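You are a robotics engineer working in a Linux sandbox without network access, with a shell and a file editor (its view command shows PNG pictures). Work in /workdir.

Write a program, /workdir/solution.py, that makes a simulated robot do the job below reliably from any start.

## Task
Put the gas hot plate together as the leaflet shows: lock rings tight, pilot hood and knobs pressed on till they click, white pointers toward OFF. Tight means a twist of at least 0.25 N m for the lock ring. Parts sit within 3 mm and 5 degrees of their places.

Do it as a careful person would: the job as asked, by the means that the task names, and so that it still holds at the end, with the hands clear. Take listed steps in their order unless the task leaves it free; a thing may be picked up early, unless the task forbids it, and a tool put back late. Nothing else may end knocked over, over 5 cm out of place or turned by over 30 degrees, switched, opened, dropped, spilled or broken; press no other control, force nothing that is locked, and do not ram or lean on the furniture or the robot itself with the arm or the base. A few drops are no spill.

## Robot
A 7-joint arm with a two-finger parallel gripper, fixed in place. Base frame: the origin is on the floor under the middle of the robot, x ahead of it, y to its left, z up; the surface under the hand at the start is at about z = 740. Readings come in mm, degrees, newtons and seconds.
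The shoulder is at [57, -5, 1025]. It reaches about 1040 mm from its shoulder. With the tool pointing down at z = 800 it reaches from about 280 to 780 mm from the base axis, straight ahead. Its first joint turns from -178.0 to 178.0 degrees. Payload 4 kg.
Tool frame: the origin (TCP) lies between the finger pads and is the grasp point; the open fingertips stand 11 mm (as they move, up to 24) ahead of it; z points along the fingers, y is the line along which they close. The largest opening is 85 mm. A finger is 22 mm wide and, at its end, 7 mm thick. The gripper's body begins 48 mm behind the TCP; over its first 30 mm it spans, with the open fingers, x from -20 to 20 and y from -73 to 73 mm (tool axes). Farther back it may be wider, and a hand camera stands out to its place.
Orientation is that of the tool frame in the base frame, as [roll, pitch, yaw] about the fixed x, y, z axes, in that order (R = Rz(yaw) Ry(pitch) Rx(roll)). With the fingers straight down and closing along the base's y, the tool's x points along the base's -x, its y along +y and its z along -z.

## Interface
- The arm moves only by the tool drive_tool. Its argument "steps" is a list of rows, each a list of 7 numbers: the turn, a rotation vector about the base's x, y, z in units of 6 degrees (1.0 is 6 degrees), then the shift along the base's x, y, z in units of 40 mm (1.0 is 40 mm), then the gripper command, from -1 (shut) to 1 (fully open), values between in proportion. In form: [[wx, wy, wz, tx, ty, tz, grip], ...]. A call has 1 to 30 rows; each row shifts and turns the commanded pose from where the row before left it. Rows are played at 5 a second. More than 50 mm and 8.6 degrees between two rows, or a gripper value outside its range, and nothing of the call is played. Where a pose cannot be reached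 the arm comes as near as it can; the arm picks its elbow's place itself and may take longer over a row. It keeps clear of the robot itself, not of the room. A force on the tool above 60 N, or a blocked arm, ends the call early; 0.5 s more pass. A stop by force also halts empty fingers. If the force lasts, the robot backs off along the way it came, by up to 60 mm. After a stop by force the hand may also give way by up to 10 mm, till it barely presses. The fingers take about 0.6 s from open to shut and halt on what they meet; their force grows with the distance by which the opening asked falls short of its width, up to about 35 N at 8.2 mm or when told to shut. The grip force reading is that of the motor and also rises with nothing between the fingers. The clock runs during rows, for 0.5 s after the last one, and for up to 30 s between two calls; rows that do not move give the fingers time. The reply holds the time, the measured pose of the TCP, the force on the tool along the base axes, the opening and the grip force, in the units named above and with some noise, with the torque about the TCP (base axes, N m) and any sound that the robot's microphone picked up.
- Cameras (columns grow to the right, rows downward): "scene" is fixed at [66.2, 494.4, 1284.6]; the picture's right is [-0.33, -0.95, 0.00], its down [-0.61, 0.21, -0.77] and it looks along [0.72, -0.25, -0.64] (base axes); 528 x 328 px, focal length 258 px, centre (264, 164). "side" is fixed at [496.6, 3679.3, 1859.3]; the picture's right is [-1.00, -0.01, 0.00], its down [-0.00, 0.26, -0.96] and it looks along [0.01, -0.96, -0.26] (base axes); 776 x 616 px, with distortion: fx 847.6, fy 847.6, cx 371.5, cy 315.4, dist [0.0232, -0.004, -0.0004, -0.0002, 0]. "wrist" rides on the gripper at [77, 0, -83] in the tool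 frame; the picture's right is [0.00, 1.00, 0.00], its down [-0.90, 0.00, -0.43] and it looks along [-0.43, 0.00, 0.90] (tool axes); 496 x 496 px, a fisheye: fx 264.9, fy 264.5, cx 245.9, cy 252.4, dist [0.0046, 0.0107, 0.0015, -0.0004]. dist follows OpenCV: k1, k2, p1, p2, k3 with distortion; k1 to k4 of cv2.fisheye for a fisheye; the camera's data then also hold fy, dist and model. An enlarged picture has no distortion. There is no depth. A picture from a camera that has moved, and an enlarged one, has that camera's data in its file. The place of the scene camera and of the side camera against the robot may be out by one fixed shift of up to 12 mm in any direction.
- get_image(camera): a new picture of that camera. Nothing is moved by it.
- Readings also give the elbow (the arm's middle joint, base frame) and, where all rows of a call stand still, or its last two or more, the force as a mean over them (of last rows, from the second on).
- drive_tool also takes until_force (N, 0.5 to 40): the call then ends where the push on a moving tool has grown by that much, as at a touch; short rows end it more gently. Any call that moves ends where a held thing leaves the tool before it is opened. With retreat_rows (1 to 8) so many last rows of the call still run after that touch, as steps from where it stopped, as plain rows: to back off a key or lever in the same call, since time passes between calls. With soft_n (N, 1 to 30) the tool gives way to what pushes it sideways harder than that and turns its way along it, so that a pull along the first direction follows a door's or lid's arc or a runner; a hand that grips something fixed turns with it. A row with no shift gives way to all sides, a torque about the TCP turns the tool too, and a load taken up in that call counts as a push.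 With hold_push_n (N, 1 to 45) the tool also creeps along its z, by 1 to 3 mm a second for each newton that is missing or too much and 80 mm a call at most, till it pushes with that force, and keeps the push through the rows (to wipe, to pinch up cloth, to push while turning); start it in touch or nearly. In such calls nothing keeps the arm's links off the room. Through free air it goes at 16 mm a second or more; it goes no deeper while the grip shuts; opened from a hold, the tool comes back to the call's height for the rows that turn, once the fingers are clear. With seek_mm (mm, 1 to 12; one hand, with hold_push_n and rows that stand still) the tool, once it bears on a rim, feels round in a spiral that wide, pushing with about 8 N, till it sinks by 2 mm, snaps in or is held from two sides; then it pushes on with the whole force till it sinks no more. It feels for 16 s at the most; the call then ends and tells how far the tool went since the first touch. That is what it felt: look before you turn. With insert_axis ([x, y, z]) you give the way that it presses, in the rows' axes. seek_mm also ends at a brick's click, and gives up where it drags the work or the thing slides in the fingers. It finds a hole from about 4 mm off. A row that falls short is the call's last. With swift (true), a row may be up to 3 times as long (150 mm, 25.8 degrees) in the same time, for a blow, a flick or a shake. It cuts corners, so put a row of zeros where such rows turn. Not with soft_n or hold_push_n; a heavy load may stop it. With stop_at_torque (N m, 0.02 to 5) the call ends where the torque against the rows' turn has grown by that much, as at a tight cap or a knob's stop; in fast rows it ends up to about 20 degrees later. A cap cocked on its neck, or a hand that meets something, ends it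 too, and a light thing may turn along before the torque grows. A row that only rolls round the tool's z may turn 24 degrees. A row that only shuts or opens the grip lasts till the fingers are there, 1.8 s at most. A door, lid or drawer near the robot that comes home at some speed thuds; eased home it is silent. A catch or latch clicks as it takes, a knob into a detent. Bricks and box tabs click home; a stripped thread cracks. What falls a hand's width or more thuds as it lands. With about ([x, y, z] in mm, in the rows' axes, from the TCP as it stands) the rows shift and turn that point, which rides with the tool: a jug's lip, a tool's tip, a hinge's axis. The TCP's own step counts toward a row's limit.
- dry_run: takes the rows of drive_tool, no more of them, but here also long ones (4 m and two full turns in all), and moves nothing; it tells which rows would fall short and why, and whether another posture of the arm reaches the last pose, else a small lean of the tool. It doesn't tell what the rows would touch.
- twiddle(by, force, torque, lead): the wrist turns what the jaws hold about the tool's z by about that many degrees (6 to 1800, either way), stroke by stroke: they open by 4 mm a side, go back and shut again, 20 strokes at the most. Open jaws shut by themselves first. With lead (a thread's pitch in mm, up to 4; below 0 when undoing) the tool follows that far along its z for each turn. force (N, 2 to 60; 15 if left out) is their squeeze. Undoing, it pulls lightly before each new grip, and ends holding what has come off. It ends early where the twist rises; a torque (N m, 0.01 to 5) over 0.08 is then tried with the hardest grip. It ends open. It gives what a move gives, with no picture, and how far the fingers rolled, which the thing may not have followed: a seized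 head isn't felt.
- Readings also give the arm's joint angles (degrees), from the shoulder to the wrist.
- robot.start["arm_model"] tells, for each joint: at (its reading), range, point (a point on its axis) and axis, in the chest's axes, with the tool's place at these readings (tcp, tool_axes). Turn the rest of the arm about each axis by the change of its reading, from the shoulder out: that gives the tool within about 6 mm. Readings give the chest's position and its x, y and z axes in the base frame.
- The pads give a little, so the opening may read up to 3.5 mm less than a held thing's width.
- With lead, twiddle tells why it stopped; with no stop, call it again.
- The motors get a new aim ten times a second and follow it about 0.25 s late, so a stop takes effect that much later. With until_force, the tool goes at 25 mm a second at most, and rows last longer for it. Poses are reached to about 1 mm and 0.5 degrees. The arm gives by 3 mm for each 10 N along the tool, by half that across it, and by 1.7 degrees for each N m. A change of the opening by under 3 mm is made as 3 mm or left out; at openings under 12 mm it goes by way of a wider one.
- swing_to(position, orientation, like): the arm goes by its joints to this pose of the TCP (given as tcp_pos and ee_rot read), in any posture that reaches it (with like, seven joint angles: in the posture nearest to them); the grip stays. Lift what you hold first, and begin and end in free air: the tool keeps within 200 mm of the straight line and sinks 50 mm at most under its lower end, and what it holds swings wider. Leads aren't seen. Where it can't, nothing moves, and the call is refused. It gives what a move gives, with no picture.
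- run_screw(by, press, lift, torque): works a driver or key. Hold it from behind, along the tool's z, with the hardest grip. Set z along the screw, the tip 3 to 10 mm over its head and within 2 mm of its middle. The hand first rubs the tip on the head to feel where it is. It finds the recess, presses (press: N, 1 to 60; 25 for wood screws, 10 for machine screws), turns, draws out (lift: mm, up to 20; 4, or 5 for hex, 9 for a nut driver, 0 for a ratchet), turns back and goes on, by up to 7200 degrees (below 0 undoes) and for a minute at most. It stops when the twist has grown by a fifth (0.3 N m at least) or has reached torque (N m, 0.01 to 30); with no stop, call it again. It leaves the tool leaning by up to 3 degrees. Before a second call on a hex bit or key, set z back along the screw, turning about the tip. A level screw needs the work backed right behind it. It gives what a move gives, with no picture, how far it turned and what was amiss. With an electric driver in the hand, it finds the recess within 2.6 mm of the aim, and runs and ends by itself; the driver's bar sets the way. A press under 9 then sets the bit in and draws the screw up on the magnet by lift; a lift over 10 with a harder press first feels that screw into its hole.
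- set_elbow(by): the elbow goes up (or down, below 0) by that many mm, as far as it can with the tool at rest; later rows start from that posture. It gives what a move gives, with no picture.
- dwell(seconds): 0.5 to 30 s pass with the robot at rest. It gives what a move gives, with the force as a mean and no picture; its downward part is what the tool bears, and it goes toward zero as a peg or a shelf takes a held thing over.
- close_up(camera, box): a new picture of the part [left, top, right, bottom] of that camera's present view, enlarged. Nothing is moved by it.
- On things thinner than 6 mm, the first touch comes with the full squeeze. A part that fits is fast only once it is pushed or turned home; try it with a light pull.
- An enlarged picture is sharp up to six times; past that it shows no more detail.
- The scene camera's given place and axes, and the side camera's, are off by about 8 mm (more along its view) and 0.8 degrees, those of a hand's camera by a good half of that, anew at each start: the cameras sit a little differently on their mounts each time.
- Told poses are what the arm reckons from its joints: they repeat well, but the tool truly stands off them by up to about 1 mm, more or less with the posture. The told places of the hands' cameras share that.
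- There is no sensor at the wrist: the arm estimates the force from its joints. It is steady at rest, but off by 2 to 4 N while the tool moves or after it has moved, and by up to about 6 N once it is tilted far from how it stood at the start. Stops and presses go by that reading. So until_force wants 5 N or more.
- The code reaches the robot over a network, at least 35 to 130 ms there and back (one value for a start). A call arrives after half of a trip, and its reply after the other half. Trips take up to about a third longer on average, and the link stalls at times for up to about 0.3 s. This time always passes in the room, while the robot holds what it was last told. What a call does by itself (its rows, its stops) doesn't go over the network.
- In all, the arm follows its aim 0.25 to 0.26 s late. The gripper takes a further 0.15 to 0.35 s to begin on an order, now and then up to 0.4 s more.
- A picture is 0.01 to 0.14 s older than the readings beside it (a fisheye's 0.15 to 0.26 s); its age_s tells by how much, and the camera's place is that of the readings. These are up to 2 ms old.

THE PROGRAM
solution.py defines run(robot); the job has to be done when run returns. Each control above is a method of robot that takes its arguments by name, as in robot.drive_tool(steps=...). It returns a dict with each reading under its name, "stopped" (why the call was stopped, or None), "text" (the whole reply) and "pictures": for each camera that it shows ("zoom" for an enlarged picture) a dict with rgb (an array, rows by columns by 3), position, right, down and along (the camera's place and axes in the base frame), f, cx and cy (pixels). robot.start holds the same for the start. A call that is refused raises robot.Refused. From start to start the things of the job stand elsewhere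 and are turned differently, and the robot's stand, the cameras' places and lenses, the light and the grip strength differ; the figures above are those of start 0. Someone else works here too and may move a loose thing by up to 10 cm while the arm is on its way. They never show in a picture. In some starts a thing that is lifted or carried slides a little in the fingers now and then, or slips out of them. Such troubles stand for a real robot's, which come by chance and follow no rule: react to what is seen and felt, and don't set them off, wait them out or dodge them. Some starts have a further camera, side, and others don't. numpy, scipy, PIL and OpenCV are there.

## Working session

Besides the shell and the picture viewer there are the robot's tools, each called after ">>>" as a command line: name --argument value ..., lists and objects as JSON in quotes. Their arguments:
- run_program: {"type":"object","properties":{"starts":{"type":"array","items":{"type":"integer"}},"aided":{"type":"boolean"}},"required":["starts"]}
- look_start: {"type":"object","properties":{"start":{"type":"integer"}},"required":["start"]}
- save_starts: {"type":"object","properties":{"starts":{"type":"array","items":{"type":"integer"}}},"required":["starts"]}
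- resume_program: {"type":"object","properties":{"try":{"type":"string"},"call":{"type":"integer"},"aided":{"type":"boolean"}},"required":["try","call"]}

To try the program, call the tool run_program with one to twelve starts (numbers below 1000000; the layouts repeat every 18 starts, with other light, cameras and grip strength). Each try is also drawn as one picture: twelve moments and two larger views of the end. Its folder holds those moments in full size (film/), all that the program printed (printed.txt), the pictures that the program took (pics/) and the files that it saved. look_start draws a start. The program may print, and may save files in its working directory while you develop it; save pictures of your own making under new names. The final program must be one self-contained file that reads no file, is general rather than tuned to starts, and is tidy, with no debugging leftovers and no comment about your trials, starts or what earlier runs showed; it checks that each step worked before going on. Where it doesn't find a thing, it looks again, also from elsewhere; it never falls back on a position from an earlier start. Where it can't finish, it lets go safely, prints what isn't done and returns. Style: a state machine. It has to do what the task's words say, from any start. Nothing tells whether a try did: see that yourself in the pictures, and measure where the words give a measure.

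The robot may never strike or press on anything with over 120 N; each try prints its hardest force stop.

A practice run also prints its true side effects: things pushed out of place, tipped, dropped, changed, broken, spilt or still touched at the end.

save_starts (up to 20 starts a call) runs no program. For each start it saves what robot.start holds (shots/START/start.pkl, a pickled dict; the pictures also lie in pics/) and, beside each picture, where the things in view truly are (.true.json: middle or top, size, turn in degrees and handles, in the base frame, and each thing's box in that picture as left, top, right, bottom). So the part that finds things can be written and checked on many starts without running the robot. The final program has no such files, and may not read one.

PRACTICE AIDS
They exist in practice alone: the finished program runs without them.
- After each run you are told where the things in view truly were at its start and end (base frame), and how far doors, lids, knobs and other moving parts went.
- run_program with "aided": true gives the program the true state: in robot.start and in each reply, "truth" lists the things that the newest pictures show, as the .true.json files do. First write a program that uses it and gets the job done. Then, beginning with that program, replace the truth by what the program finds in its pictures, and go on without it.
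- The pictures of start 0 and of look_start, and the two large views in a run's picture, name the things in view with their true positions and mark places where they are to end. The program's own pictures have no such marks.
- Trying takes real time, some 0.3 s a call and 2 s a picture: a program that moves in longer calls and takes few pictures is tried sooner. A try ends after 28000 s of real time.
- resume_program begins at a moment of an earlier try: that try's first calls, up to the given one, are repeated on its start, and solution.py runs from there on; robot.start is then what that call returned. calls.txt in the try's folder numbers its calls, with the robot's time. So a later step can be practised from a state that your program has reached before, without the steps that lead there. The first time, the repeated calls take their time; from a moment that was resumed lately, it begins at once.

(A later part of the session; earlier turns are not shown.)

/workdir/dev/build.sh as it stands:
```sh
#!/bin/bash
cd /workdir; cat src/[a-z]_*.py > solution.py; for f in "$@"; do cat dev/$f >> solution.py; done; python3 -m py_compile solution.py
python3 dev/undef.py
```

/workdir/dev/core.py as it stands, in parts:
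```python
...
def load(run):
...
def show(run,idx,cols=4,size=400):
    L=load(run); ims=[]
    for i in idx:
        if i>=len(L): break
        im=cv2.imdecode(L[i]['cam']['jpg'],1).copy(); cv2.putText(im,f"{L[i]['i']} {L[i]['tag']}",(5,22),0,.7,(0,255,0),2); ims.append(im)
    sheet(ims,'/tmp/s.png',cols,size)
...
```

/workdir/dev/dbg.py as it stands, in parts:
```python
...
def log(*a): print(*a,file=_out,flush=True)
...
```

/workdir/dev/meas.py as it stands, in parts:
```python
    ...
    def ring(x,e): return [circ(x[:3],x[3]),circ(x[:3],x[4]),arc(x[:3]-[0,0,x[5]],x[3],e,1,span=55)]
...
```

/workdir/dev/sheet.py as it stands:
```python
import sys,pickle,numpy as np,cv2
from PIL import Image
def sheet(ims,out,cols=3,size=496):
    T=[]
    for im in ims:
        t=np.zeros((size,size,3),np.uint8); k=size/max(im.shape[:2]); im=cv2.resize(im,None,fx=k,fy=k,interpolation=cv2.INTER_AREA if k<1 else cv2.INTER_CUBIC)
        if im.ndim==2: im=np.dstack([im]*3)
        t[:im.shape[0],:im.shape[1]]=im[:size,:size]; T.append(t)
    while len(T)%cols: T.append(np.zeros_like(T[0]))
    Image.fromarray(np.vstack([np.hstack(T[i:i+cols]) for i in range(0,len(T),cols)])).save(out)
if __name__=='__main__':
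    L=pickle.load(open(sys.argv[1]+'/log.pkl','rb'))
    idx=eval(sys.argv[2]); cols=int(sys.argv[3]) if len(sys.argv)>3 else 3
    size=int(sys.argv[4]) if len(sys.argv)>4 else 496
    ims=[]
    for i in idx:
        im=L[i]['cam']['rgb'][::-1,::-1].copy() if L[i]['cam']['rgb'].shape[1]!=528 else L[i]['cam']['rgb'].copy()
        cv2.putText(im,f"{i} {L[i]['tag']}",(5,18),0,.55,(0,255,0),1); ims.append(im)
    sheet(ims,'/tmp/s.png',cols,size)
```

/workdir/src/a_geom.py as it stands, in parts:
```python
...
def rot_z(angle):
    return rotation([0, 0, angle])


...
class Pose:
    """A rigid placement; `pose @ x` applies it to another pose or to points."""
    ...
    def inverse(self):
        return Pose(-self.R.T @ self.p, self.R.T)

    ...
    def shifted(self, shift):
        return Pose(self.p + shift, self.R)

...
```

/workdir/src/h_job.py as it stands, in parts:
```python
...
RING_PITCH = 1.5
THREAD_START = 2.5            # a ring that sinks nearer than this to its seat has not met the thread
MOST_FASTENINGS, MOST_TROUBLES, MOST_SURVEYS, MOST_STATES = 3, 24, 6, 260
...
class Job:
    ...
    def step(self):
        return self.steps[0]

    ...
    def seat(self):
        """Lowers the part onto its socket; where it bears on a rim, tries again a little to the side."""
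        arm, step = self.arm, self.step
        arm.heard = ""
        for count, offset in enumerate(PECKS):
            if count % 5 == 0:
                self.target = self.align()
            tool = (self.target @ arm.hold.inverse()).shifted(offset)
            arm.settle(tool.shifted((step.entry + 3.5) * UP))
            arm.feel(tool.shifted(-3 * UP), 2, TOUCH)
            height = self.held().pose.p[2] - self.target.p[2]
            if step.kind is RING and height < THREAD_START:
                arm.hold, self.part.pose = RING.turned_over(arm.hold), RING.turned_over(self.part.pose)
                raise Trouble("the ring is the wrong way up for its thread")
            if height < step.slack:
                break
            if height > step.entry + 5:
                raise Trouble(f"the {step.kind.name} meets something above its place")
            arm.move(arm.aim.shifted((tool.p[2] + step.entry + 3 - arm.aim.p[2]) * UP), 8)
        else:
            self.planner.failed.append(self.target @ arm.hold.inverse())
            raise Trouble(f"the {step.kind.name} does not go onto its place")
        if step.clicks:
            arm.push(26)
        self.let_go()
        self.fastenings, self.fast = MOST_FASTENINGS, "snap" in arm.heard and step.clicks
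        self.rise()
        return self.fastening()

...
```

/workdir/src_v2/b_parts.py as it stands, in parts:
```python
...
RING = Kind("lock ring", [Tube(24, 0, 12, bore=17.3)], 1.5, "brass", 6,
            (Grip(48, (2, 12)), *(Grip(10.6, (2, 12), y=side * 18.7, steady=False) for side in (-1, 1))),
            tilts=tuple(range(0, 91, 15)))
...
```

```bash
cd /workdir && grep -n "" runs/039_start144/trace.txt | sed -n '196,232p;344,364p' | cut -c1-190; cat src/b_parts.py | sed -n 60,207p
```

```text
196:#196 dwell   310.1 [536.0, 476.9, 807.4] [180.0, 0.0, 30.3] F [0.6, 0.1, -1.5] T [0.26, 0.09, -0.42] w 48.0 32.5 q [49.6, 63.2, 13.9, 45.6, -12.9, 72.3, -8.9]
197:#197 close_up pic 49 pick ring
198:#198 drive_tool 21  315.5 [691.4, 127.7, 879.3] [180.0, 0.0, 19.4] F [0.0, 1.5, 0.1] T [-0.02, 0.18, -0.15] w 48.0 32.6 q [17.8, 54.4, 17.0, 51.6, -14.2, 75.6, 15.3]
199:#199 dwell   316.6 [691.3, 128.3, 879.3] [179.9, 0.0, 19.4] F [0.1, 1.6, 0.1] T [-0.04, 0.21, -0.14] w 48.0 33.0 q [17.9, 54.4, 17.0, 51.6, -14.1, 75.6, 15.2]
200:#200 close_up pic 50 seat ring
201:#201 drive_tool 4  318.4 [705.3, 141.4, 856.7] [179.9, 0.0, 19.5] F [-0.6, -0.7, -0.4] T [0.39, -0.06, -0.17] w 48.0 33.2 q [18.1, 58.3, 16.7, 47.4, -14.5, 75.9, 13.9]
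202:#202 drive_tool 1  319.2 [705.3, 141.4, 856.9] [179.9, 0.0, 19.5] F [-0.7, -0.4, -0.8] T [0.34, -0.07, -0.17] w 48.0 33.0 q [18.1, 58.3, 16.7, 47.4, -14.5, 75.9, 13.9]
203:#203 drive_tool 1  320.0 [704.5, 141.0, 856.6] [179.9, 0.0, 19.5] F [0.5, -0.3, 0.1] T [0.32, 0.2, -0.2] w 48.0 32.3 q [18.1, 58.1, 16.7, 47.8, -14.5, 75.7, 14.0]
204:#204 drive_tool 13 {'until_force': 8.0} 321.7 [704.7, 140.8, 854.8] [179.9, 0.1, 19.5] F [-0.7, 0.0, 1.2] T [0.21, 0.17, -0.1] w 48.0 32.7 stopped in row 6: the force on the tool changed
205:#205 drive_tool 1  322.5 [704.3, 140.9, 856.5] [179.9, 0.0, 19.5] F [-1.1, 1.2, -0.6] T [0.08, 0.02, -0.28] w 48.0 32.4 q [18.1, 58.1, 16.5, 47.8, -14.4, 75.7, 13.9]
206:#206 drive_tool 1  323.3 [705.5, 141.7, 858.2] [179.9, 0.0, 19.5] F [0.1, 0.2, 0.7] T [0.24, 0.13, -0.32] w 48.0 32.7 q [18.0, 58.2, 16.6, 47.2, -14.4, 76.1, 13.8]
207:#207 drive_tool 1  324.1 [703.9, 142.2, 857.3] [179.9, 0.0, 19.5] F [1.5, -0.3, -0.2] T [0.39, 0.23, -0.36] w 48.0 32.7 q [18.2, 58.0, 16.5, 47.8, -14.3, 75.7, 13.8]
208:#208 drive_tool 1  324.9 [704.0, 142.0, 857.4] [179.9, 0.0, 19.5] F [1.5, -0.3, 0.0] T [0.39, 0.23, -0.35] w 48.0 32.6 q [18.1, 58.0, 16.5, 47.7, -14.3, 75.8, 13.8]
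209:#209 drive_tool 13 {'until_force': 8.0} 326.6 [704.4, 141.8, 854.0] [179.9, 0.0, 19.5] F [-0.1, 0.8, 0.8] T [0.13, 0.03, -0.27] w 48.0 33.2 stopped in row 5: the force on the tool change
210:#210 drive_tool 1  327.4 [703.3, 141.4, 857.7] [179.9, 0.1, 19.5] F [0.4, -0.2, -0.6] T [0.28, 0.09, -0.44] w 48.0 32.6 q [18.1, 57.9, 16.4, 48.0, -14.2, 75.7, 13.8]
211:#211 drive_tool 1  328.2 [705.8, 140.5, 858.7] [179.9, 0.0, 19.5] F [1.1, 0.8, -1.4] T [0.04, 0.21, -0.39] w 48.0 32.7 q [17.9, 58.2, 16.4, 47.3, -14.2, 76.1, 13.9]
212:#212 drive_tool 1  329.0 [703.9, 140.9, 857.9] [179.9, 0.0, 19.5] F [1.1, 0.4, -1.4] T [0.09, 0.19, -0.32] w 48.0 32.9 q [18.0, 58.0, 16.4, 47.8, -14.2, 75.7, 13.9]
213:#213 drive_tool 1  329.8 [704.1, 140.7, 858.1] [179.9, 0.0, 19.5] F [1.0, 0.5, -1.3] T [0.08, 0.19, -0.31] w 48.0 32.5 q [18.0, 58.0, 16.4, 47.8, -14.2, 75.8, 13.9]
214:#214 drive_tool 13 {'until_force': 8.0} 331.4 [705.0, 140.9, 854.9] [179.9, 0.0, 19.5] F [0.1, -0.4, 2.8] T [0.14, 0.12, -0.29] w 48.0 33.0 stopped in row 5: the force on the tool change
215:#215 drive_tool 1  332.2 [704.7, 140.7, 856.7] [179.9, 0.0, 19.5] F [0.3, 1.2, 0.3] T [-0.01, 0.16, -0.41] w 48.0 32.5 q [18.0, 58.1, 16.3, 47.7, -14.1, 75.7, 13.8]
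216:#216 drive_tool 1  333.0 [706.4, 141.8, 857.7] [179.9, 0.1, 19.5] F [-1.0, -0.6, 0.7] T [0.38, -0.07, -0.3] w 48.0 32.3 q [17.9, 58.4, 16.3, 46.8, -14.2, 76.3, 13.7]
217:#217 drive_tool 1  333.8 [705.3, 142.3, 858.0] [179.9, 0.0, 19.5] F [1.4, -2.3, -0.9] T [0.63, 0.19, -0.29] w 48.0 32.6 q [18.0, 58.2, 16.3, 47.3, -14.1, 75.9, 13.7]
218:#218 drive_tool 1  334.6 [705.4, 142.1, 857.8] [179.9, 0.0, 19.5] F [1.0, -1.5, -0.9] T [0.5, 0.13, -0.29] w 48.0 32.8 q [18.0, 58.2, 16.3, 47.3, -14.1, 76.0, 13.7]
219:#219 drive_tool 1  335.4 [704.3, 141.6, 857.1] [179.9, 0.0, 19.5] F [0.9, 0.2, -0.5] T [0.32, 0.13, -0.25] w 48.0 32.2 q [18.0, 58.1, 16.3, 47.7, -14.1, 75.7, 13.7]
220:#220 drive_tool 13 {'until_force': 8.0} 337.2 [705.0, 142.0, 853.6] [179.9, 0.1, 19.4] F [0.7, 0.1, 2.2] T [0.3, 0.21, -0.01] w 48.0 32.9 stopped in row 6: the force on the tool changed 
221:#221 drive_tool 1  338.0 [704.9, 141.9, 857.6] [179.9, 0.0, 19.5] F [-1.1, 1.2, -1.1] T [0.08, -0.25, -0.19] w 48.0 32.3 q [18.0, 58.2, 16.2, 47.4, -14.0, 75.9, 13.7]
222:#222 drive_tool 1  338.8 [704.0, 141.4, 857.8] [179.9, 0.0, 19.5] F [-0.1, 1.5, -1.3] T [0.09, -0.03, -0.17] w 48.0 32.2 q [18.0, 58.0, 16.2, 47.8, -14.0, 75.8, 13.7]
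223:#223 drive_tool 1  339.6 [704.1, 141.4, 858.0] [179.9, 0.0, 19.5] F [-0.2, 1.7, -1.2] T [0.07, -0.05, -0.17] w 48.0 32.4 q [18.0, 58.0, 16.2, 47.7, -14.0, 75.8, 13.7]
224:#224 drive_tool 1  340.4 [703.2, 140.9, 857.8] [179.9, 0.0, 19.5] F [0.6, 1.3, 1.3] T [0.01, 0.13, -0.14] w 48.0 32.6 q [18.0, 57.8, 16.1, 48.2, -14.0, 75.5, 13.8]
225:#225 drive_tool 13 {'until_force': 8.0} 342.1 [704.5, 140.8, 854.7] [180.0, -0.2, 19.5] F [-1.1, -0.1, 1.8] T [0.21, -0.26, -0.13] w 48.0 32.6 stopped in row 5: the force on the tool cha
226:#226 drive_tool 1  342.9 [703.3, 140.1, 857.3] [180.0, -0.1, 19.5] F [0.4, -0.4, 0.0] T [0.29, 0.01, -0.29] w 48.0 32.7 q [17.9, 57.7, 16.0, 48.6, -14.0, 75.1, 13.9]
227:#227 drive_tool 1  344.2 [703.5, 140.8, 880.4] [180.0, -0.2, 19.5] F [0.7, -0.1, 0.0] T [0.24, 0.11, -0.17] w 48.0 32.5 q [17.7, 56.6, 16.0, 46.4, -13.6, 78.2, 13.5]
228:#228 drive_tool 1  345.0 [691.2, 128.8, 880.6] [-179.9, -0.3, 19.5] F [-0.2, 0.8, -1.5] T [0.12, -0.01, -0.19] w 48.0 33.0 q [17.4, 54.0, 15.9, 52.0, -13.3, 75.2, 14.9]
229:#229 dwell   346.1 [691.2, 128.5, 880.3] [180.0, -0.2, 19.5] F [0.4, 0.9, -2.0] T [0.12, 0.06, -0.21] w 48.0 32.4 q [17.5, 54.1, 15.9, 51.9, -13.3, 75.3, 14.9]
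230:#230 close_up pic 51 seat ring
231:#231 drive_tool 4  347.7 [704.9, 140.3, 857.3] [-180.0, -3.9, 19.5] F [0.8, 0.4, 1.2] T [0.24, 0.09, -0.03] w 48.0 32.5 q [18.0, 54.7, 15.3, 55.2, -14.2, 67.9, 15.0]
232:#232 drive_tool 1  348.5 [705.0, 140.4, 858.1] [-180.0, -3.9, 19.5] F [1.0, 0.2, 1.2] T [0.27, 0.11, -0.03] w 48.0 32.4 q [18.1, 54.6, 15.3, 55.1, -14.1, 68.0, 14.9]
344:#344 close_up pic 59 pick ring
345:#345 drive_tool 14  476.6 [691.7, 140.8, 879.9] [-179.8, 0.2, -10.9] F [-0.3, 1.2, 0.3] T [0.03, 0.05, -0.17] w 47.7 33.3 q [19.4, 55.1, 18.8, 50.3, -16.0, 76.7, -15.4]
346:#346 dwell   477.7 [691.7, 140.9, 880.4] [-179.8, 0.1, -10.9] F [-0.3, 1.3, 0.5] T [0.01, 0.05, -0.17] w 47.7 33.3 q [19.4, 55.0, 18.8, 50.3, -16.0, 76.7, -15.4]
347:#347 close_up pic 60 seat ring
348:#348 drive_tool 4  479.3 [705.7, 140.7, 856.9] [-179.8, 0.2, -10.9] F [0.9, -0.2, -0.5] T [0.2, 0.24, -0.17] w 47.7 32.4 q [18.5, 58.5, 18.5, 47.1, -16.4, 76.4, -15.5]
349:#349 drive_tool 1  480.1 [705.7, 140.8, 857.4] [-179.8, 0.1, -10.9] F [0.7, -0.3, -0.7] T [0.24, 0.21, -0.21] w 47.7 33.1 q [18.5, 58.4, 18.5, 47.2, -16.4, 76.4, -15.5]
350:#350 drive_tool 1  480.9 [704.1, 140.9, 857.5] [-179.8, 0.1, -10.9] F [0.4, 1.5, -0.4] T [0.11, 0.2, -0.19] w 47.7 32.5 q [18.6, 58.2, 18.5, 47.8, -16.3, 76.0, -15.4]
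351:#351 drive_tool 13 {'until_force': 8.0} 483.5 [704.8, 140.6, 841.1] [-179.8, 0.2, -10.9] F [0.6, 0.3, 2.1] T [0.34, 0.22, 0.1] w 47.7 33.6 stopped in row 10: the force on the tool change
352:#352 drive_tool 1  484.5 [704.8, 140.6, 841.1] [-179.8, 0.2, -10.9] F [0.9, 0.4, 2.1] T [0.29, 0.21, 0.1] w 63.9 0.2 q [18.6, 59.1, 18.2, 48.8, -16.4, 74.1, -15.2]
353:#353 drive_tool 6  486.3 [705.0, 140.4, 886.0] [-179.8, 0.1, -10.9] F [-0.1, 0.7, -0.4] T [0.06, 0.07, -0.2] w 63.9 0.2 q [18.2, 57.0, 18.4, 44.8, -15.8, 80.0, -16.0]
354:#354 drive_tool 6  488.2 [704.2, 140.1, 885.5] [-179.8, -0.2, 12.4] F [0.1, -0.2, 0.6] T [0.25, 0.25, -0.07] w 63.9 0.0 q [16.7, 56.4, 13.7, 45.7, -11.8, 78.7, 5.6]
355:#355 drive_tool 1  489.0 [703.8, 141.0, 875.9] [-179.8, -0.2, 12.3] F [-0.3, -1.5, 1.8] T [0.42, 0.15, -0.08] w 63.9 0.1 q [16.9, 56.8, 13.6, 46.7, -11.8, 77.4, 5.6]
356:#356 drive_tool 1  489.8 [704.2, 140.9, 857.4] [180.0, 0.0, 12.4] F [0.1, -1.6, 0.2] T [0.31, 0.18, -0.13] w 63.9 0.1 q [17.0, 57.9, 13.5, 47.7, -11.8, 75.4, 5.7]
357:#357 drive_tool 1  490.6 [703.6, 140.8, 856.7] [180.0, 0.1, 12.3] F [0.3, -0.8, -0.5] T [0.21, 0.23, -0.11] w 63.9 0.0 q [17.0, 57.9, 13.5, 47.8, -11.8, 75.4, 5.7]
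358:#358 drive_tool 1  491.4 [702.8, 140.0, 856.8] [180.0, 0.1, 12.4] F [0.4, 0.6, 1.2] T [0.08, 0.27, -0.06] w 63.9 0.1 q [17.0, 57.7, 13.5, 48.2, -11.8, 75.2, 5.7]
359:#359 drive_tool 1  492.2 [702.9, 140.0, 856.9] [180.0, 0.1, 12.3] F [0.5, 0.6, 1.1] T [0.08, 0.28, -0.06] w 63.9 0.1 q [17.0, 57.7, 13.5, 48.2, -11.8, 75.2, 5.7]
360:#360 drive_tool 4 {'until_force': 8.0} 493.6 [703.1, 141.7, 840.3] [180.0, 0.1, 12.4] F [1.8, -0.2, 1.5] T [0.14, 0.36, -0.12] w 63.9 0.0 q [17.1, 58.7, 13.3, 49.1, -11.8, 73.3, 5.7]
361:#361 twiddle  {'by': 720, 'force': 15, 'torque': 0.45, 'lead': 1.5} 544.9 [703.3, 141.0, 838.9] [-179.9, 0.3, -167.4] F [1.4, 0.0, 0.6] T [0.2, 0.23, -0.12] w 69.9 0.1 fingers rolled: 72
362:#362 twiddle  {'by': 720, 'force': 15, 'torque': 0.45, 'lead': 1.5} 596.2 [703.0, 141.1, 838.5] [-180.0, 0.3, -8.7] F [0.8, -0.1, 2.0] T [0.14, 0.28, -0.28] w 69.9 0.1 fingers rolled: 36
363:#363 drive_tool 6  598.0 [703.2, 141.2, 884.1] [-180.0, 0.2, -8.7] F [0.9, -0.1, 0.0] T [0.25, 0.14, -0.43] w 69.9 0.0 q [13.0, 56.6, 2.4, 44.8, -2.1, 78.8, -20.0]
364:#364 drive_tool 8  600.3 [622.3, 42.8, 989.2] [-179.7, -10.2, 4.1] F [2.2, 1.8, -1.2] T [-0.03, 0.3, -0.04] w 84.9 0.0 q [3.3, 30.0, -1.3, 77.7, 0.5, 62.1, -0.4]
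@dataclass(eq=False)
class Kind:
    """A sort of part. Its frame has z up the assembled part and the origin at its lowest point."""
    name: str
    solids: list
    spacing: float = 1.5      # between the edge points that are looked for
    colour: str = "grey"
    level: float = 0.0        # height of the section by which it is known from above
    grips: tuple = ()
    symmetry: float = 0.0     # the turn that maps it on itself; 0 for any
    marks: tuple = ()
    tilts: tuple = tuple(range(0, 181, 15))   # at which it may come to lie; at the first it is laid out
    glossy: bool = False      # whether much of it may show light though it is dark

    def __post_init__(self):
        self.skin = np.vstack([solid.skin(8) for solid in self.solids])
        self.top = float(self.skin[:, 2].max())
        self.middle = UP * self.top / 2
        self.radius = float(np.abs(self.skin[:, :2]).max())
        self.extent = float(np.linalg.norm(self.skin - self.middle, axis=1).max())
        self.large = self.radius > 50

    def with_inner_edges(self):
        return replace(self, colour="grey")

    def turned_over(self, pose):
        return pose @ Pose(2 * self.level * UP, rot_x(180))


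@dataclass(eq=False)
class Thing:
    """A part at a pose, with the score of its sighting and the doubt about its place."""
    kind: Kind
    pose: Pose
    score: float = 1.0
    doubt: float = 0.0

    @property
    def middle(self):
        return self.pose @ self.kind.middle

    @property
    def skin(self):
        return self.pose @ self.kind.skin


def blocked(things, points, eye):
    """Which of the points the things hide from the eye."""
    hidden = np.zeros(len(points), bool)
    for thing in things:
        hidden |= crossed(thing.kind.solids, thing.pose.local(points), thing.pose.local(eye), -0.3)
    return hidden


def grate_solids():
    solids, whole = [], (-72.75, 72.75)
    for side in (-1, 1):
        bar, prong = (side * 65.25, side * 72.75), (side * 22.7, side * 72.75)
        solids += [Box(whole, bar, (48.1, 56.2)), Box(bar, whole, (48.1, 56.2)),
                   Box(prong, (-3.25, 3.25), (52.3, 62)), Box((-3.25, 3.25), prong, (52.3, 62))]
    return solids + [Tube(4.8, 0, 48.1, at=at) for at in LEGS]


def head_kind(name, radius, spigot):
    return Kind(name, [Tube(radius, 12, 24, bore=8.5), Tube(spigot, 0, 16)], level=15.9,
                grips=(Grip(2 * radius, (11.5, 24)),))


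def cap_kind(name, radius):
    return Kind(name, [Tube(radius, 7.2, 14.4), Tube(8, 0, 7.2)], colour="dark", level=10.8,
                grips=(Grip(2 * radius, (7, 14.4)),))


HOOD = Kind("pilot hood", [Tube(9, 0, 19), Tube(4.4, -0.05, 0), Tube(6, 21.95, 22)], 0.7, "grey", 12,
            (Grip(18, (-1.5, 18)),
             Grip(22, (-7.5, 6), turns=(0, 180), steady=False, frame=Pose(11 * UP, rot_x(90) @ rot_y(90)))), 60,
            tuple(Mark(Pose(R=rot_z(turn)) @ Pose([0, 9.3, 12.5], rot_x(90)), 2, 5) for turn in range(0, 360, 60)),
            (90, 0, 45, 180))
BOWL = Kind("drip bowl", [Tube(60.9, 0, 17, bore=58.2), Tube(60.9, 0, 3, bore=17.6)], 2.5, "dark", 2.9,
            tuple(Grip(2.7, (5, 17), y=side * 59.5) for side in (-1, 1)), tilts=tuple(range(0, 91, 10)),
            glossy=True)
RING = Kind("lock ring", [Tube(24, 0, 12, bore=17.3)], 1.5, "brass", 6,
            (Grip(48, (2, 12)), *(Grip(10.6, (2, 12), y=side * 18.7, steady=False) for side in (-1, 1))),
            tilts=tuple(range(0, 91, 15)))
LARGE_HEAD, SMALL_HEAD = head_kind("large burner head", 28, 12), head_kind("small burner head", 21, 8.5)
CAPS = LARGE_CAP, SMALL_CAP = cap_kind("large burner cap", 29), cap_kind("small burner cap", 22)
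GRATE = Kind("pan grate", grate_solids(), 2.5, "dark", 54,
             tuple(Grip(6.5, (52.5, 62), (side * 24, side * 44), turns=(0, 90, 180, 270)) for side in (-1, 1)), 90,
             tilts=(0, 10, 20, 30, 40))
LEG_GRIPS = [Grip(9.6, (12, 36), frame=Pose([*at, 0])) for at in LEGS]
KNOB = Kind("gas knob", [Tube(18, 0, 13.8, bore=17), Tube(18, 0, 13), Tube(3.2, -0.05, 0),
                         Box((-5.85, 5.85), (-16.05, 16.05), (13, 27))], 1.0, "red", 12.9,
            (*(Grip(11.5, (14.6, 26.7), (-10, 10), turns=(turn,)) for turn in (90, 270)),
             Grip(36, (2, 13.6), steady=False),
             Grip(27, (-12, 12), (-5, 5), turns=(0, 180), steady=False, frame=Pose(13.5 * UP, rot_x(90)))), 360,
            (Mark(Pose([0, 9, 27.1]), 2.8, 14.4), Mark(Pose([0, 16.45, 19], rot_x(90)), 2.8, 12)),
            (0, 20, 90, 105, 131, 180))

# What shows of a cap or a head only when it lies upside down, with the share of its edges that proves it.
UNDERSIDES = {**{cap: (Kind("peg", cap.solids[1:], 0.7), 0.15) for cap in CAPS},
              **{head: (Kind("spigot's end", [Tube(spigot, 1.2, 1.25), Tube(spigot - 1.2, 0, 0.05)], 0.7), 0.35)
                 for head, spigot in ((LARGE_HEAD, 12), (SMALL_HEAD, 8.5))}}

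# The plate's frame: origin under the pilot pin on the top face, the knobs on the side of -y.
PLATE_HEIGHT = 70.0
BURNER_X = 92.0
STEM_Y = -112.0
HOLE_RADIUS = 5.5
HOLES = np.array([[side * BURNER_X + x, y, 0] for side in (-1, 1) for x, y in LEGS])
PLATE_TOP = Kind("top", [Box((-180, 180), (-140, 86), (-1, 0))], 4)
PLATE = Kind("hot plate", [Box((-180, 180), (-140, 86), (-PLATE_HEIGHT, 0)),
                           Box((110, 136), (86, 105), (-PLATE_HEIGHT, -20))])
PIN = Kind("pilot pin", [Tube(9, 0, 4), Tube(3.9, 4, 17), Tube(2.85, 17, 18.3)], 0.7)
LARGE_POST, SMALL_POST = (Kind("burner post", [Tube(17, 0, 22, bore=bore)]) for bore in (12.4, 9.1))
STEM = Kind("valve stem", [Tube(9.1, 0, 3), Tube(3.1, 3, 13), Tube(1.9, 13, 13.7)], 0.7)
LEAFLET_ROOM = Kind("room for the leaflet", [Box((-260, 260), (0, 160), (0, 300))])
SOCKETS = Kind("leg holes", [Tube(HOLE_RADIUS, -0.05, 0, at=at) for at in LEGS], 1.0, symmetry=90)


@dataclass(frozen=True)
class Step:
    """A part and where it goes: onto a socket at `place`, which it meets `entry` above its seat."""
    kind: Kind
    socket: Kind
    place: tuple
    seat: float               # above the socket's origin
    entry: float
    slack: float              # how far above its seat it may stop and yet have gone on
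    clicks: bool = False
    turns: tuple = ALL_ROUND  # the ways round that the part may go on

    @property
    def needs_fastening(self):
        return self.clicks or self.kind is RING


def leaflet_steps():
    """The large burner is the left one as seen from the knobs."""
    burners = (-BURNER_X, LARGE_POST, LARGE_HEAD, LARGE_CAP), (BURNER_X, SMALL_POST, SMALL_HEAD, SMALL_CAP)
    return [Step(HOOD, PIN, (0, 0, 0), 4, 13, 7, clicks=True),
            *(Step(BOWL, post, (x, 0, 0), 0, 22, 5.5) for x, post, _, _ in burners),
            *(Step(RING, post, (x, 0, 0), 3, 19, 13) for x, post, _, _ in burners),
            *(Step(head, post, (x, 0, 0), 10, 12, 4) for x, post, head, _ in burners),
            *(Step(cap, head, (x, 0, 10), 17, 7, 3) for x, _, head, cap in burners),
            *(Step(GRATE, SOCKETS, (x, 0, 0), -8, 8, 3, turns=(0, 90, 180, 270)) for x, *_ in burners),
            *(Step(KNOB, STEM, (x, STEM_Y, 0), 3.5, 10, 6, clicks=True, turns=(0,)) for x, *_ in burners)]
```

```bash
cd /workdir && cat dev/dbg.py; ls runs/039_start144; ls runs/039_start144/pics | sed -n 45,65p
```

```text
# ---- development hooks
import pickle, time, traceback
_t0=time.time(); _out=open('out.txt','w'); _log=[]; _tag=['']; _truth={}; _job=[None]
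np.set_printoptions(precision=2,suppress=True,linewidth=200)
def log(*a): print(*a,file=_out,flush=True)
_SKIP=('clock','tcp_pos','ee_rot','ft_force','ft_torque','width','gripper_force','joint angles','elbow','chest position','chest axes',"joints allow a turn about the tool's z of",'mean force')
_call=Arm.call; _n=[0]; _calls=open('trace.txt','w')
def _dcall(self,control,**a):
    r=_call(self,control,**a); l=self.reply; _n[0]+=1
    opt={k:v for k,v in a.items() if k not in('steps','camera','position','orientation','like','seconds')}
    extra=[x.split('; the commanded')[0] for x in l['text'].split('\n') if x.split(':')[0] not in _SKIP and 'times; it has' not in x]
    self.line_=' '.join(str(v) for v in (f'#{_n[0]}',control,len(a.get('steps',[])) or '',opt or '',l.get('clock'),l.get('tcp_pos'),l.get('ee_rot'),'F',l.get('ft_force'),'T',l.get('ft_torque'),'w',l.get('width'),l.get('gripper_force'),*extra))
    print(self.line_,'q',l.get('joint angles'),file=_calls,flush=True)
    if control=='twiddle' or any('changed by as much' not in x for x in extra): log('     ',f'#{_n[0]}',control,l.get('tcp_pos'),'F',l.get('ft_force'),'w',l.get('width'),*extra)
    return r
Arm.call=_dcall
def _dpicture(self,control,name,**a):
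    l=getattr(self.robot,control)(camera='wrist',**a); _n[0]+=1
    print(f'#{_n[0]} {control} pic {len(_log)}',_tag[0],file=_calls,flush=True)
    c=dict(l['pictures'][name]); c['jpg']=cv2.imencode('.png',c.pop('rgb'))[1]; _truth['now']=l.get('truth'); j=_job[0]
    st=None
    if j is not None and j.scene is not None:
        T=lambda ts:[(t.kind.name,t.pose.p,t.pose.R,t.score) for t in ts]
        st=dict(plate=(j.scene.plate.p,j.scene.plate.R),loose=T(j.scene.loose),fitted=T(j.scene.fitted),part=T([j.part])[0] if j.part else None,doubt=j.part.doubt if j.part else 0,hold=(self.hold.p,self.hold.R) if self.hold is not None else None,left=len(j.steps),
                target=(j.plan.target.p,j.plan.target.R) if j.plan else None,pal=dict(j.scene.palette.__dict__))
    with open('log.pkl','ab') as f: pickle.dump(dict(n=_n[0],i=len(_log),tag=_tag[0],cam=c,p=self.tool.p,R=self.tool.R,w=self.opening,mount=(self.mount.p,self.mount.R),truth=l.get('truth'),st=st),f)
    _log.append(_n[0])
    return View(l['pictures'][name],self.tool,self.opening,self.mount)
Arm.picture=_dpicture
def P_(p): return f'{p.p} yaw {p.yaw:.1f} tilt {p.tilt:.1f}'
def _D(reach,tool): p=reach.polar(tool); return f'({p[3]:.0f},{p[4]:.0f},{p[5]:.0f})'
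def _wrap_state(name):
    f=getattr(Job,name)
    def g(self):
        if time.time()-_t0>3000 and name!='finish': log('TIMEOUT'); return State.FINISH
        _job[0]=self; _tag[0]=name+' '+(self.step.kind.name.split()[-1] if self.steps else '')
        if name!='choose': log(f'{name.upper()} {self.step.kind.name if self.steps else ""} #{_n[0]} t={self.arm.reply.get("clock")}')
        try: r=f(self)
        except Trouble as t: log('   TROUBLE',t,'|',self.arm.line_ if hasattr(self.arm,'line_') else ''); raise
        except Exception: log(traceback.format_exc()); raise
        if name=='calibrate': log('   plate',P_(self.scene.plate),'mount',self.arm.mount.p-NOMINAL_MOUNT.p,turn_vector(self.arm.mount.R@NOMINAL_MOUNT.R.T))
        if name=='survey': log('   loose',[(t.kind.name.split()[-1],round(t.score,2)) for t in self.scene.loose])
        if name=='seek': log('   suspects',[(np.round(t.middle),round(float(t.score),2)) for t in self.suspects],[(t['centre'],t['tilt']) for t in _truth.get('now') or [] if t['name']==self.part.kind.name])
        if r is State.PICK: p=self.plan; log('   plan',f'{p.purpose.name}{p.target.tilt:.0f}','axial'*int(p.approach[2]<.999),f'{p.cost:.1f} w{p.grip.width}',_D(self.reach,self.part.pose@p.hold.inverse()),_D(self.reach,p.target@p.hold.inverse()))
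        return r
    setattr(Job,name,g)
for _s in State:
    _wrap_state(_s.name.lower())
def _true(kind,pose):
    ts=[t for t in _truth.get('now') or [] if t['name']==kind.name]
    if not ts: return ''
    m=pose@kind.middle; t=min(ts,key=lambda t:np.linalg.norm(m-t['centre']))
    return f"err {np.round(m-t['centre'],1)} true yaw {t['yaw']} tilt {t['tilt']} foot {t['foot_top_z'][0]}"
_fit=fit_shape; _quiet=[0]
def _line(what,kind,f,guess): log(f'   pic {len(_log)-1} {what} s{f.support:.2f} d',np.round(f.pose@kind.middle-guess@kind.middle,1),'turn',np.round(guess.turn_to(f.pose),1),f'tilt {f.pose.tilt:.1f}',_true(kind,f.pose))
def fit_shape(views,kind,guess,*a,**k):
    f=_fit(views,kind,guess,*a,**k); _quiet.append(f); del _quiet[1:-1]
    if not _quiet[0] and kind is not PLATE_TOP: _line(kind.name.split()[-1],kind,f,guess)
    return f
def _hush(g,what):
    def h(view,thing,*a):
        _quiet[0]=1
        try: f=g(view,thing,*a)
        finally: _quiet[0]=0
        _line(what,thing.kind,f,thing.pose); return f
    return h
examine=_hush(examine,'examine'); _et=examine_tumbled
def examine_tumbled(views,kind,likely,*a):
    _quiet[0]=1
    try: f=_et(views,kind,likely,*a)
    finally: _quiet[0]=0
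    _line('TUMBLED',kind,f,likely[0]); return f
_rh=Job.refit_hold
def _drh(self,view):
    before=self.held().pose; _quiet[0]=1
    try: _rh(self,view)
    finally: _quiet[0]=0; _line('hold',self.part.kind,_quiet[-1],before)
Job.refit_hold=_drh
_feel=Arm.feel
def _dfeel(self,goal,*a):
    r=_feel(self,goal,*a); j=_job[0]
    if _tag[0][:4]!='pick' or r: log('   feel',r,'left',self.tool.p-goal.p,'F',self.reply['ft_force'],('above seat %.1f'%(j.held().pose.p[2]-j.plan.target.p[2])) if self.hold is not None else '')
    return r
Arm.feel=_dfeel
calls.txt
film
film.png
log.pkl
out.txt
pics
printed.txt
solution.py
trace.txt
086_zoom.json
086_zoom.png
090_zoom.json
090_zoom.png
102_wrist.json
102_wrist.png
103_zoom.json
103_zoom.png
108_zoom.json
108_zoom.png
112_zoom.json
112_zoom.png
117_zoom.json
117_zoom.png
121_zoom.json
121_zoom.png
142_wrist.json
142_wrist.png
145_wrist.json
145_wrist.png
146_zoom.json
```

```bash
cd /workdir/dev && python3 - <<'E'
from core import *
show('039_start144',[50,51,53,60])
E
python3 - <<'E'
import pickle,numpy as np
f=open('/workdir/runs/039_start144/log.pkl','rb'); L=[]
try:
    while 1: L.append(pickle.load(f))
except EOFError: pass
for i in (49,50,51,52,53,59,60,61,62):
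    l=L[i]; print(i,l['tag'],np.round(l['p'],1),[ (t['centre'],t['yaw'],t['tilt']) for t in l['truth'] or [] if t['name']=='lock ring'], None if not l['st']['hold'] else np.round(l['st']['hold'][0],2), np.round(l['st']['target'][0],2))
print([t for t in L[61]['truth'] if 'ring' in t['name']][:1])
E
```

```text
49 pick ring [536.  476.9 807.4] [([535.0, 476.0, 791.0], 120.0, 0), ([515.0, -486.0, 746.0], -108.0, 0)] [ 0.    0.   22.97] [702.99 141.38 813.31]
50 seat ring [691.3 128.3 879.3] [([690.0, 128.0, 862.0], 109.0, 0), ([515.0, -486.0, 746.0], -108.0, 0)] [-1.03  0.2  22.07] [702.99 141.38 813.31]
51 seat ring [691.2 128.5 880.3] [([690.0, 128.0, 864.0], 110.0, 3), ([515.0, -486.0, 746.0], -108.0, 0)] [-1.09  0.23 22.13] [702.99 141.38 813.31]
52 seat ring [690.4 141.3 879.9] [([690.0, 141.0, 863.0], 110.0, 0), ([515.0, -486.0, 746.0], -108.0, 0)] [-1.41  0.2  21.94] [702.99 141.38 813.31]
53 seat ring [689.9 141.6 879.8] [([690.0, 141.0, 863.0], 110.0, 0), ([515.0, -486.0, 746.0], -108.0, 0)] [-1.43  0.18 21.96] [702.99 141.38 813.31]
59 pick ring [523.9 310.1 807.5] [([522.0, 309.0, 790.0], 125.0, 0), ([515.0, -486.0, 746.0], -108.0, 0)] [ 0.   -0.   22.97] [702.99 141.38 813.31]
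60 seat ring [691.7 140.9 880.4] [([690.0, 141.0, 863.0], 84.0, 0), ([515.0, -486.0, 746.0], -108.0, 0)] [-1.59  0.2  22.68] [702.99 141.38 813.31]
61 check ring [622.3  43.  988.4] [([703.0, 141.0, 819.0], 65.0, 0), ([515.0, -486.0, 746.0], -108.0, 0)] None [702.99 141.38 813.31]
62 locate ring [ 492.6 -464.3  870. ] [([703.0, 141.0, 819.0], 65.0, 0), ([515.0, -486.0, 746.0], -108.0, 0)] None [702.99 141.38 813.31]
[{'name': 'lock ring', 'centre': [703.0, 141.0, 819.0], 'size': [48.0, 48.0, 12.0], 'yaw': 65.0, 'tilt': 0, 'foot_top_z': [813.0, 825.0]}]
```

View /tmp/s.png

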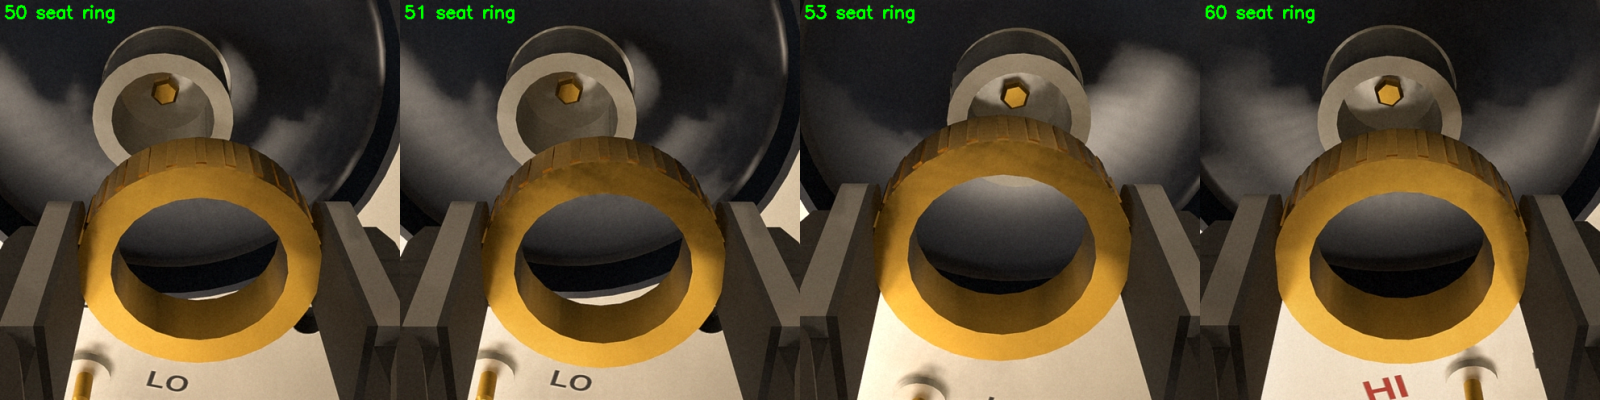

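```bash
cd /workdir && python3 - <<'E'
import glob,re,numpy as np
rows=[]
for f in sorted(glob.glob('runs/*/out.txt')):
    t=open(f).read()
    m=re.search(r'plate \[.*?\] yaw (-?[\d.]+)',t)
    if not m: continue
    py=float(m.group(1))
    for blk in re.findall(r'SEAT lock ring.*?(?=\n[A-Z])',t,re.S):
        yaw=None
        for l in blk.split('\n'):
            k=re.search(r'hold .*true yaw (-?[\d.]+) tilt (\d+)',l)
            if k: yaw=float(k.group(1)) if int(k.group(2))<20 else None
            k=re.search(r'above seat (-?[\d.]+)',l)
            if k and yaw is not None: rows.append((f[5:17],yaw-py,float(k.group(1))<13))
print(len(rows), np.mean([r[2] for r in rows]))
a=np.array([(r[1],r[2]) for r in rows])
for n in (8,10,12,14,16,18,20,24,32):
    per=360/n; ph=(a[:,0]%per)/per
    z=np.abs(np.sum((a[:,1]-a[:,1].mean())*np.exp(2j*np.pi*ph)))/np.sqrt(len(a))
    print(n,round(z,2),[f"{int(a[(ph*6).astype(int)==b,1].sum())}/{int(((ph*6).astype(int)==b).sum())}" for b in range(6)])
from collections import Counter
print(Counter((r[0],round(r[1])) for r in rows if not r[2]).most_common(12))
E
```

```text
109 0.7431192660550459
8 1.51 ['16/17', '14/22', '17/34', '11/11', '12/13', '11/12']
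10 1.4 ['14/14', '11/12', '18/40', '10/12', '16/17', '12/14']
12 1.8 ['21/22', '16/18', '8/15', '15/32', '9/9', '12/13']
14 1.82 ['20/20', '9/10', '16/20', '11/32', '11/13', '14/14']
16 1.53 ['18/18', '9/10', '17/19', '9/16', '18/36', '10/10']
18 1.61 ['15/16', '18/19', '12/14', '10/11', '12/35', '14/14']
20 1.24 ['12/12', '12/14', '12/13', '15/16', '18/26', '12/28']
24 1.43 ['21/38', '15/16', '9/10', '16/17', '14/16', '6/12']
32 1.57 ['18/19', '9/15', '15/31', '12/15', '13/14', '14/15']
[(('039_start144', 196), 15), (('039_start144', 195), 5), (('017_start18/', 12), 1), (('024_start86/', 10), 1), (('032_start103', 194), 1), (('032_start114', 108), 1), (('032_start114', 62), 1), (('037_start126', 166), 1), (('039_start145', 175), 1), (('039_start147', 96), 1)]
```

```bash
cd /workdir/dev && cat ed.py && python3 - <<'E'
p='/workdir/src/h_job.py'; s=open(p).read()
a='''            tool = (self.target @ arm.hold.inverse()).shifted(offset)
'''
b='''            twist = rot_z(RING_TWISTS[count % len(RING_TWISTS)] if step.kind is RING else 0)
            tool = (self.target @ Pose(R=twist) @ arm.hold.inverse()).shifted(offset)
'''
assert s.count(a)==1; s=s.replace(a,b)
a='''THREAD_START = 2.5 '''
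b='''RING_TWISTS = 0, 8, -8         # a ring that catches on its post is offered again, turned a little
THREAD_START = 2.5 '''
b=b.replace('-8         #','-8        #')
assert s.count(a)==1; s=s.replace(a,b)
open(p,'w').write(s)
E
sed -n 1,14p ../src/h_job.py; ./build.sh dbg.py
```

```text
def sub(f,*pairs):
    p='/workdir/'+(f if '/' in f else 'src/'+f); s=open(p).read()
    for a,b in zip(pairs[::2],pairs[1::2]):
        if s.count(a)!=1: print('!!! MATCHES',s.count(a),f,a[:70])
        s=s.replace(a,b)
    open(p,'w').write(s)
def cut(f,start,end,new):
    p='/workdir/'+(f if '/' in f else 'src/'+f); s=open(p).read(); a=s.index(start); b=s.index(end,a+1) if end else len(s)
    open(p,'w').write(s[:a]+new+s[b:])
# ---------------------------------------------------------------- the job

TABLE = 740.0                 # as the task tells it; the plate's top is then felt
HOVER = 45.0
TOUCH = 8.0                   # N
RING_PITCH = 1.5
RING_TWISTS = 0, 8, -8        # a ring that catches on its post is offered again, turned a little
THREAD_START = 2.5            # a ring that sinks nearer than this to its seat has not met the thread
MOST_FASTENINGS, MOST_TROUBLES, MOST_SURVEYS, MOST_STATES = 3, 24, 6, 260
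CALIBRATION_VIEWS = (-120, 0, 0, 215), (-60, 15, 110, 240), (0, 0, 0, 200), (60, 15, -110, 240), (120, 0, 0, 215)
PECKS = [rot_z(137.5 * count)[:, 0] * 0.55 * np.sqrt(count) for count in range(20)]


class State(Enum):
```

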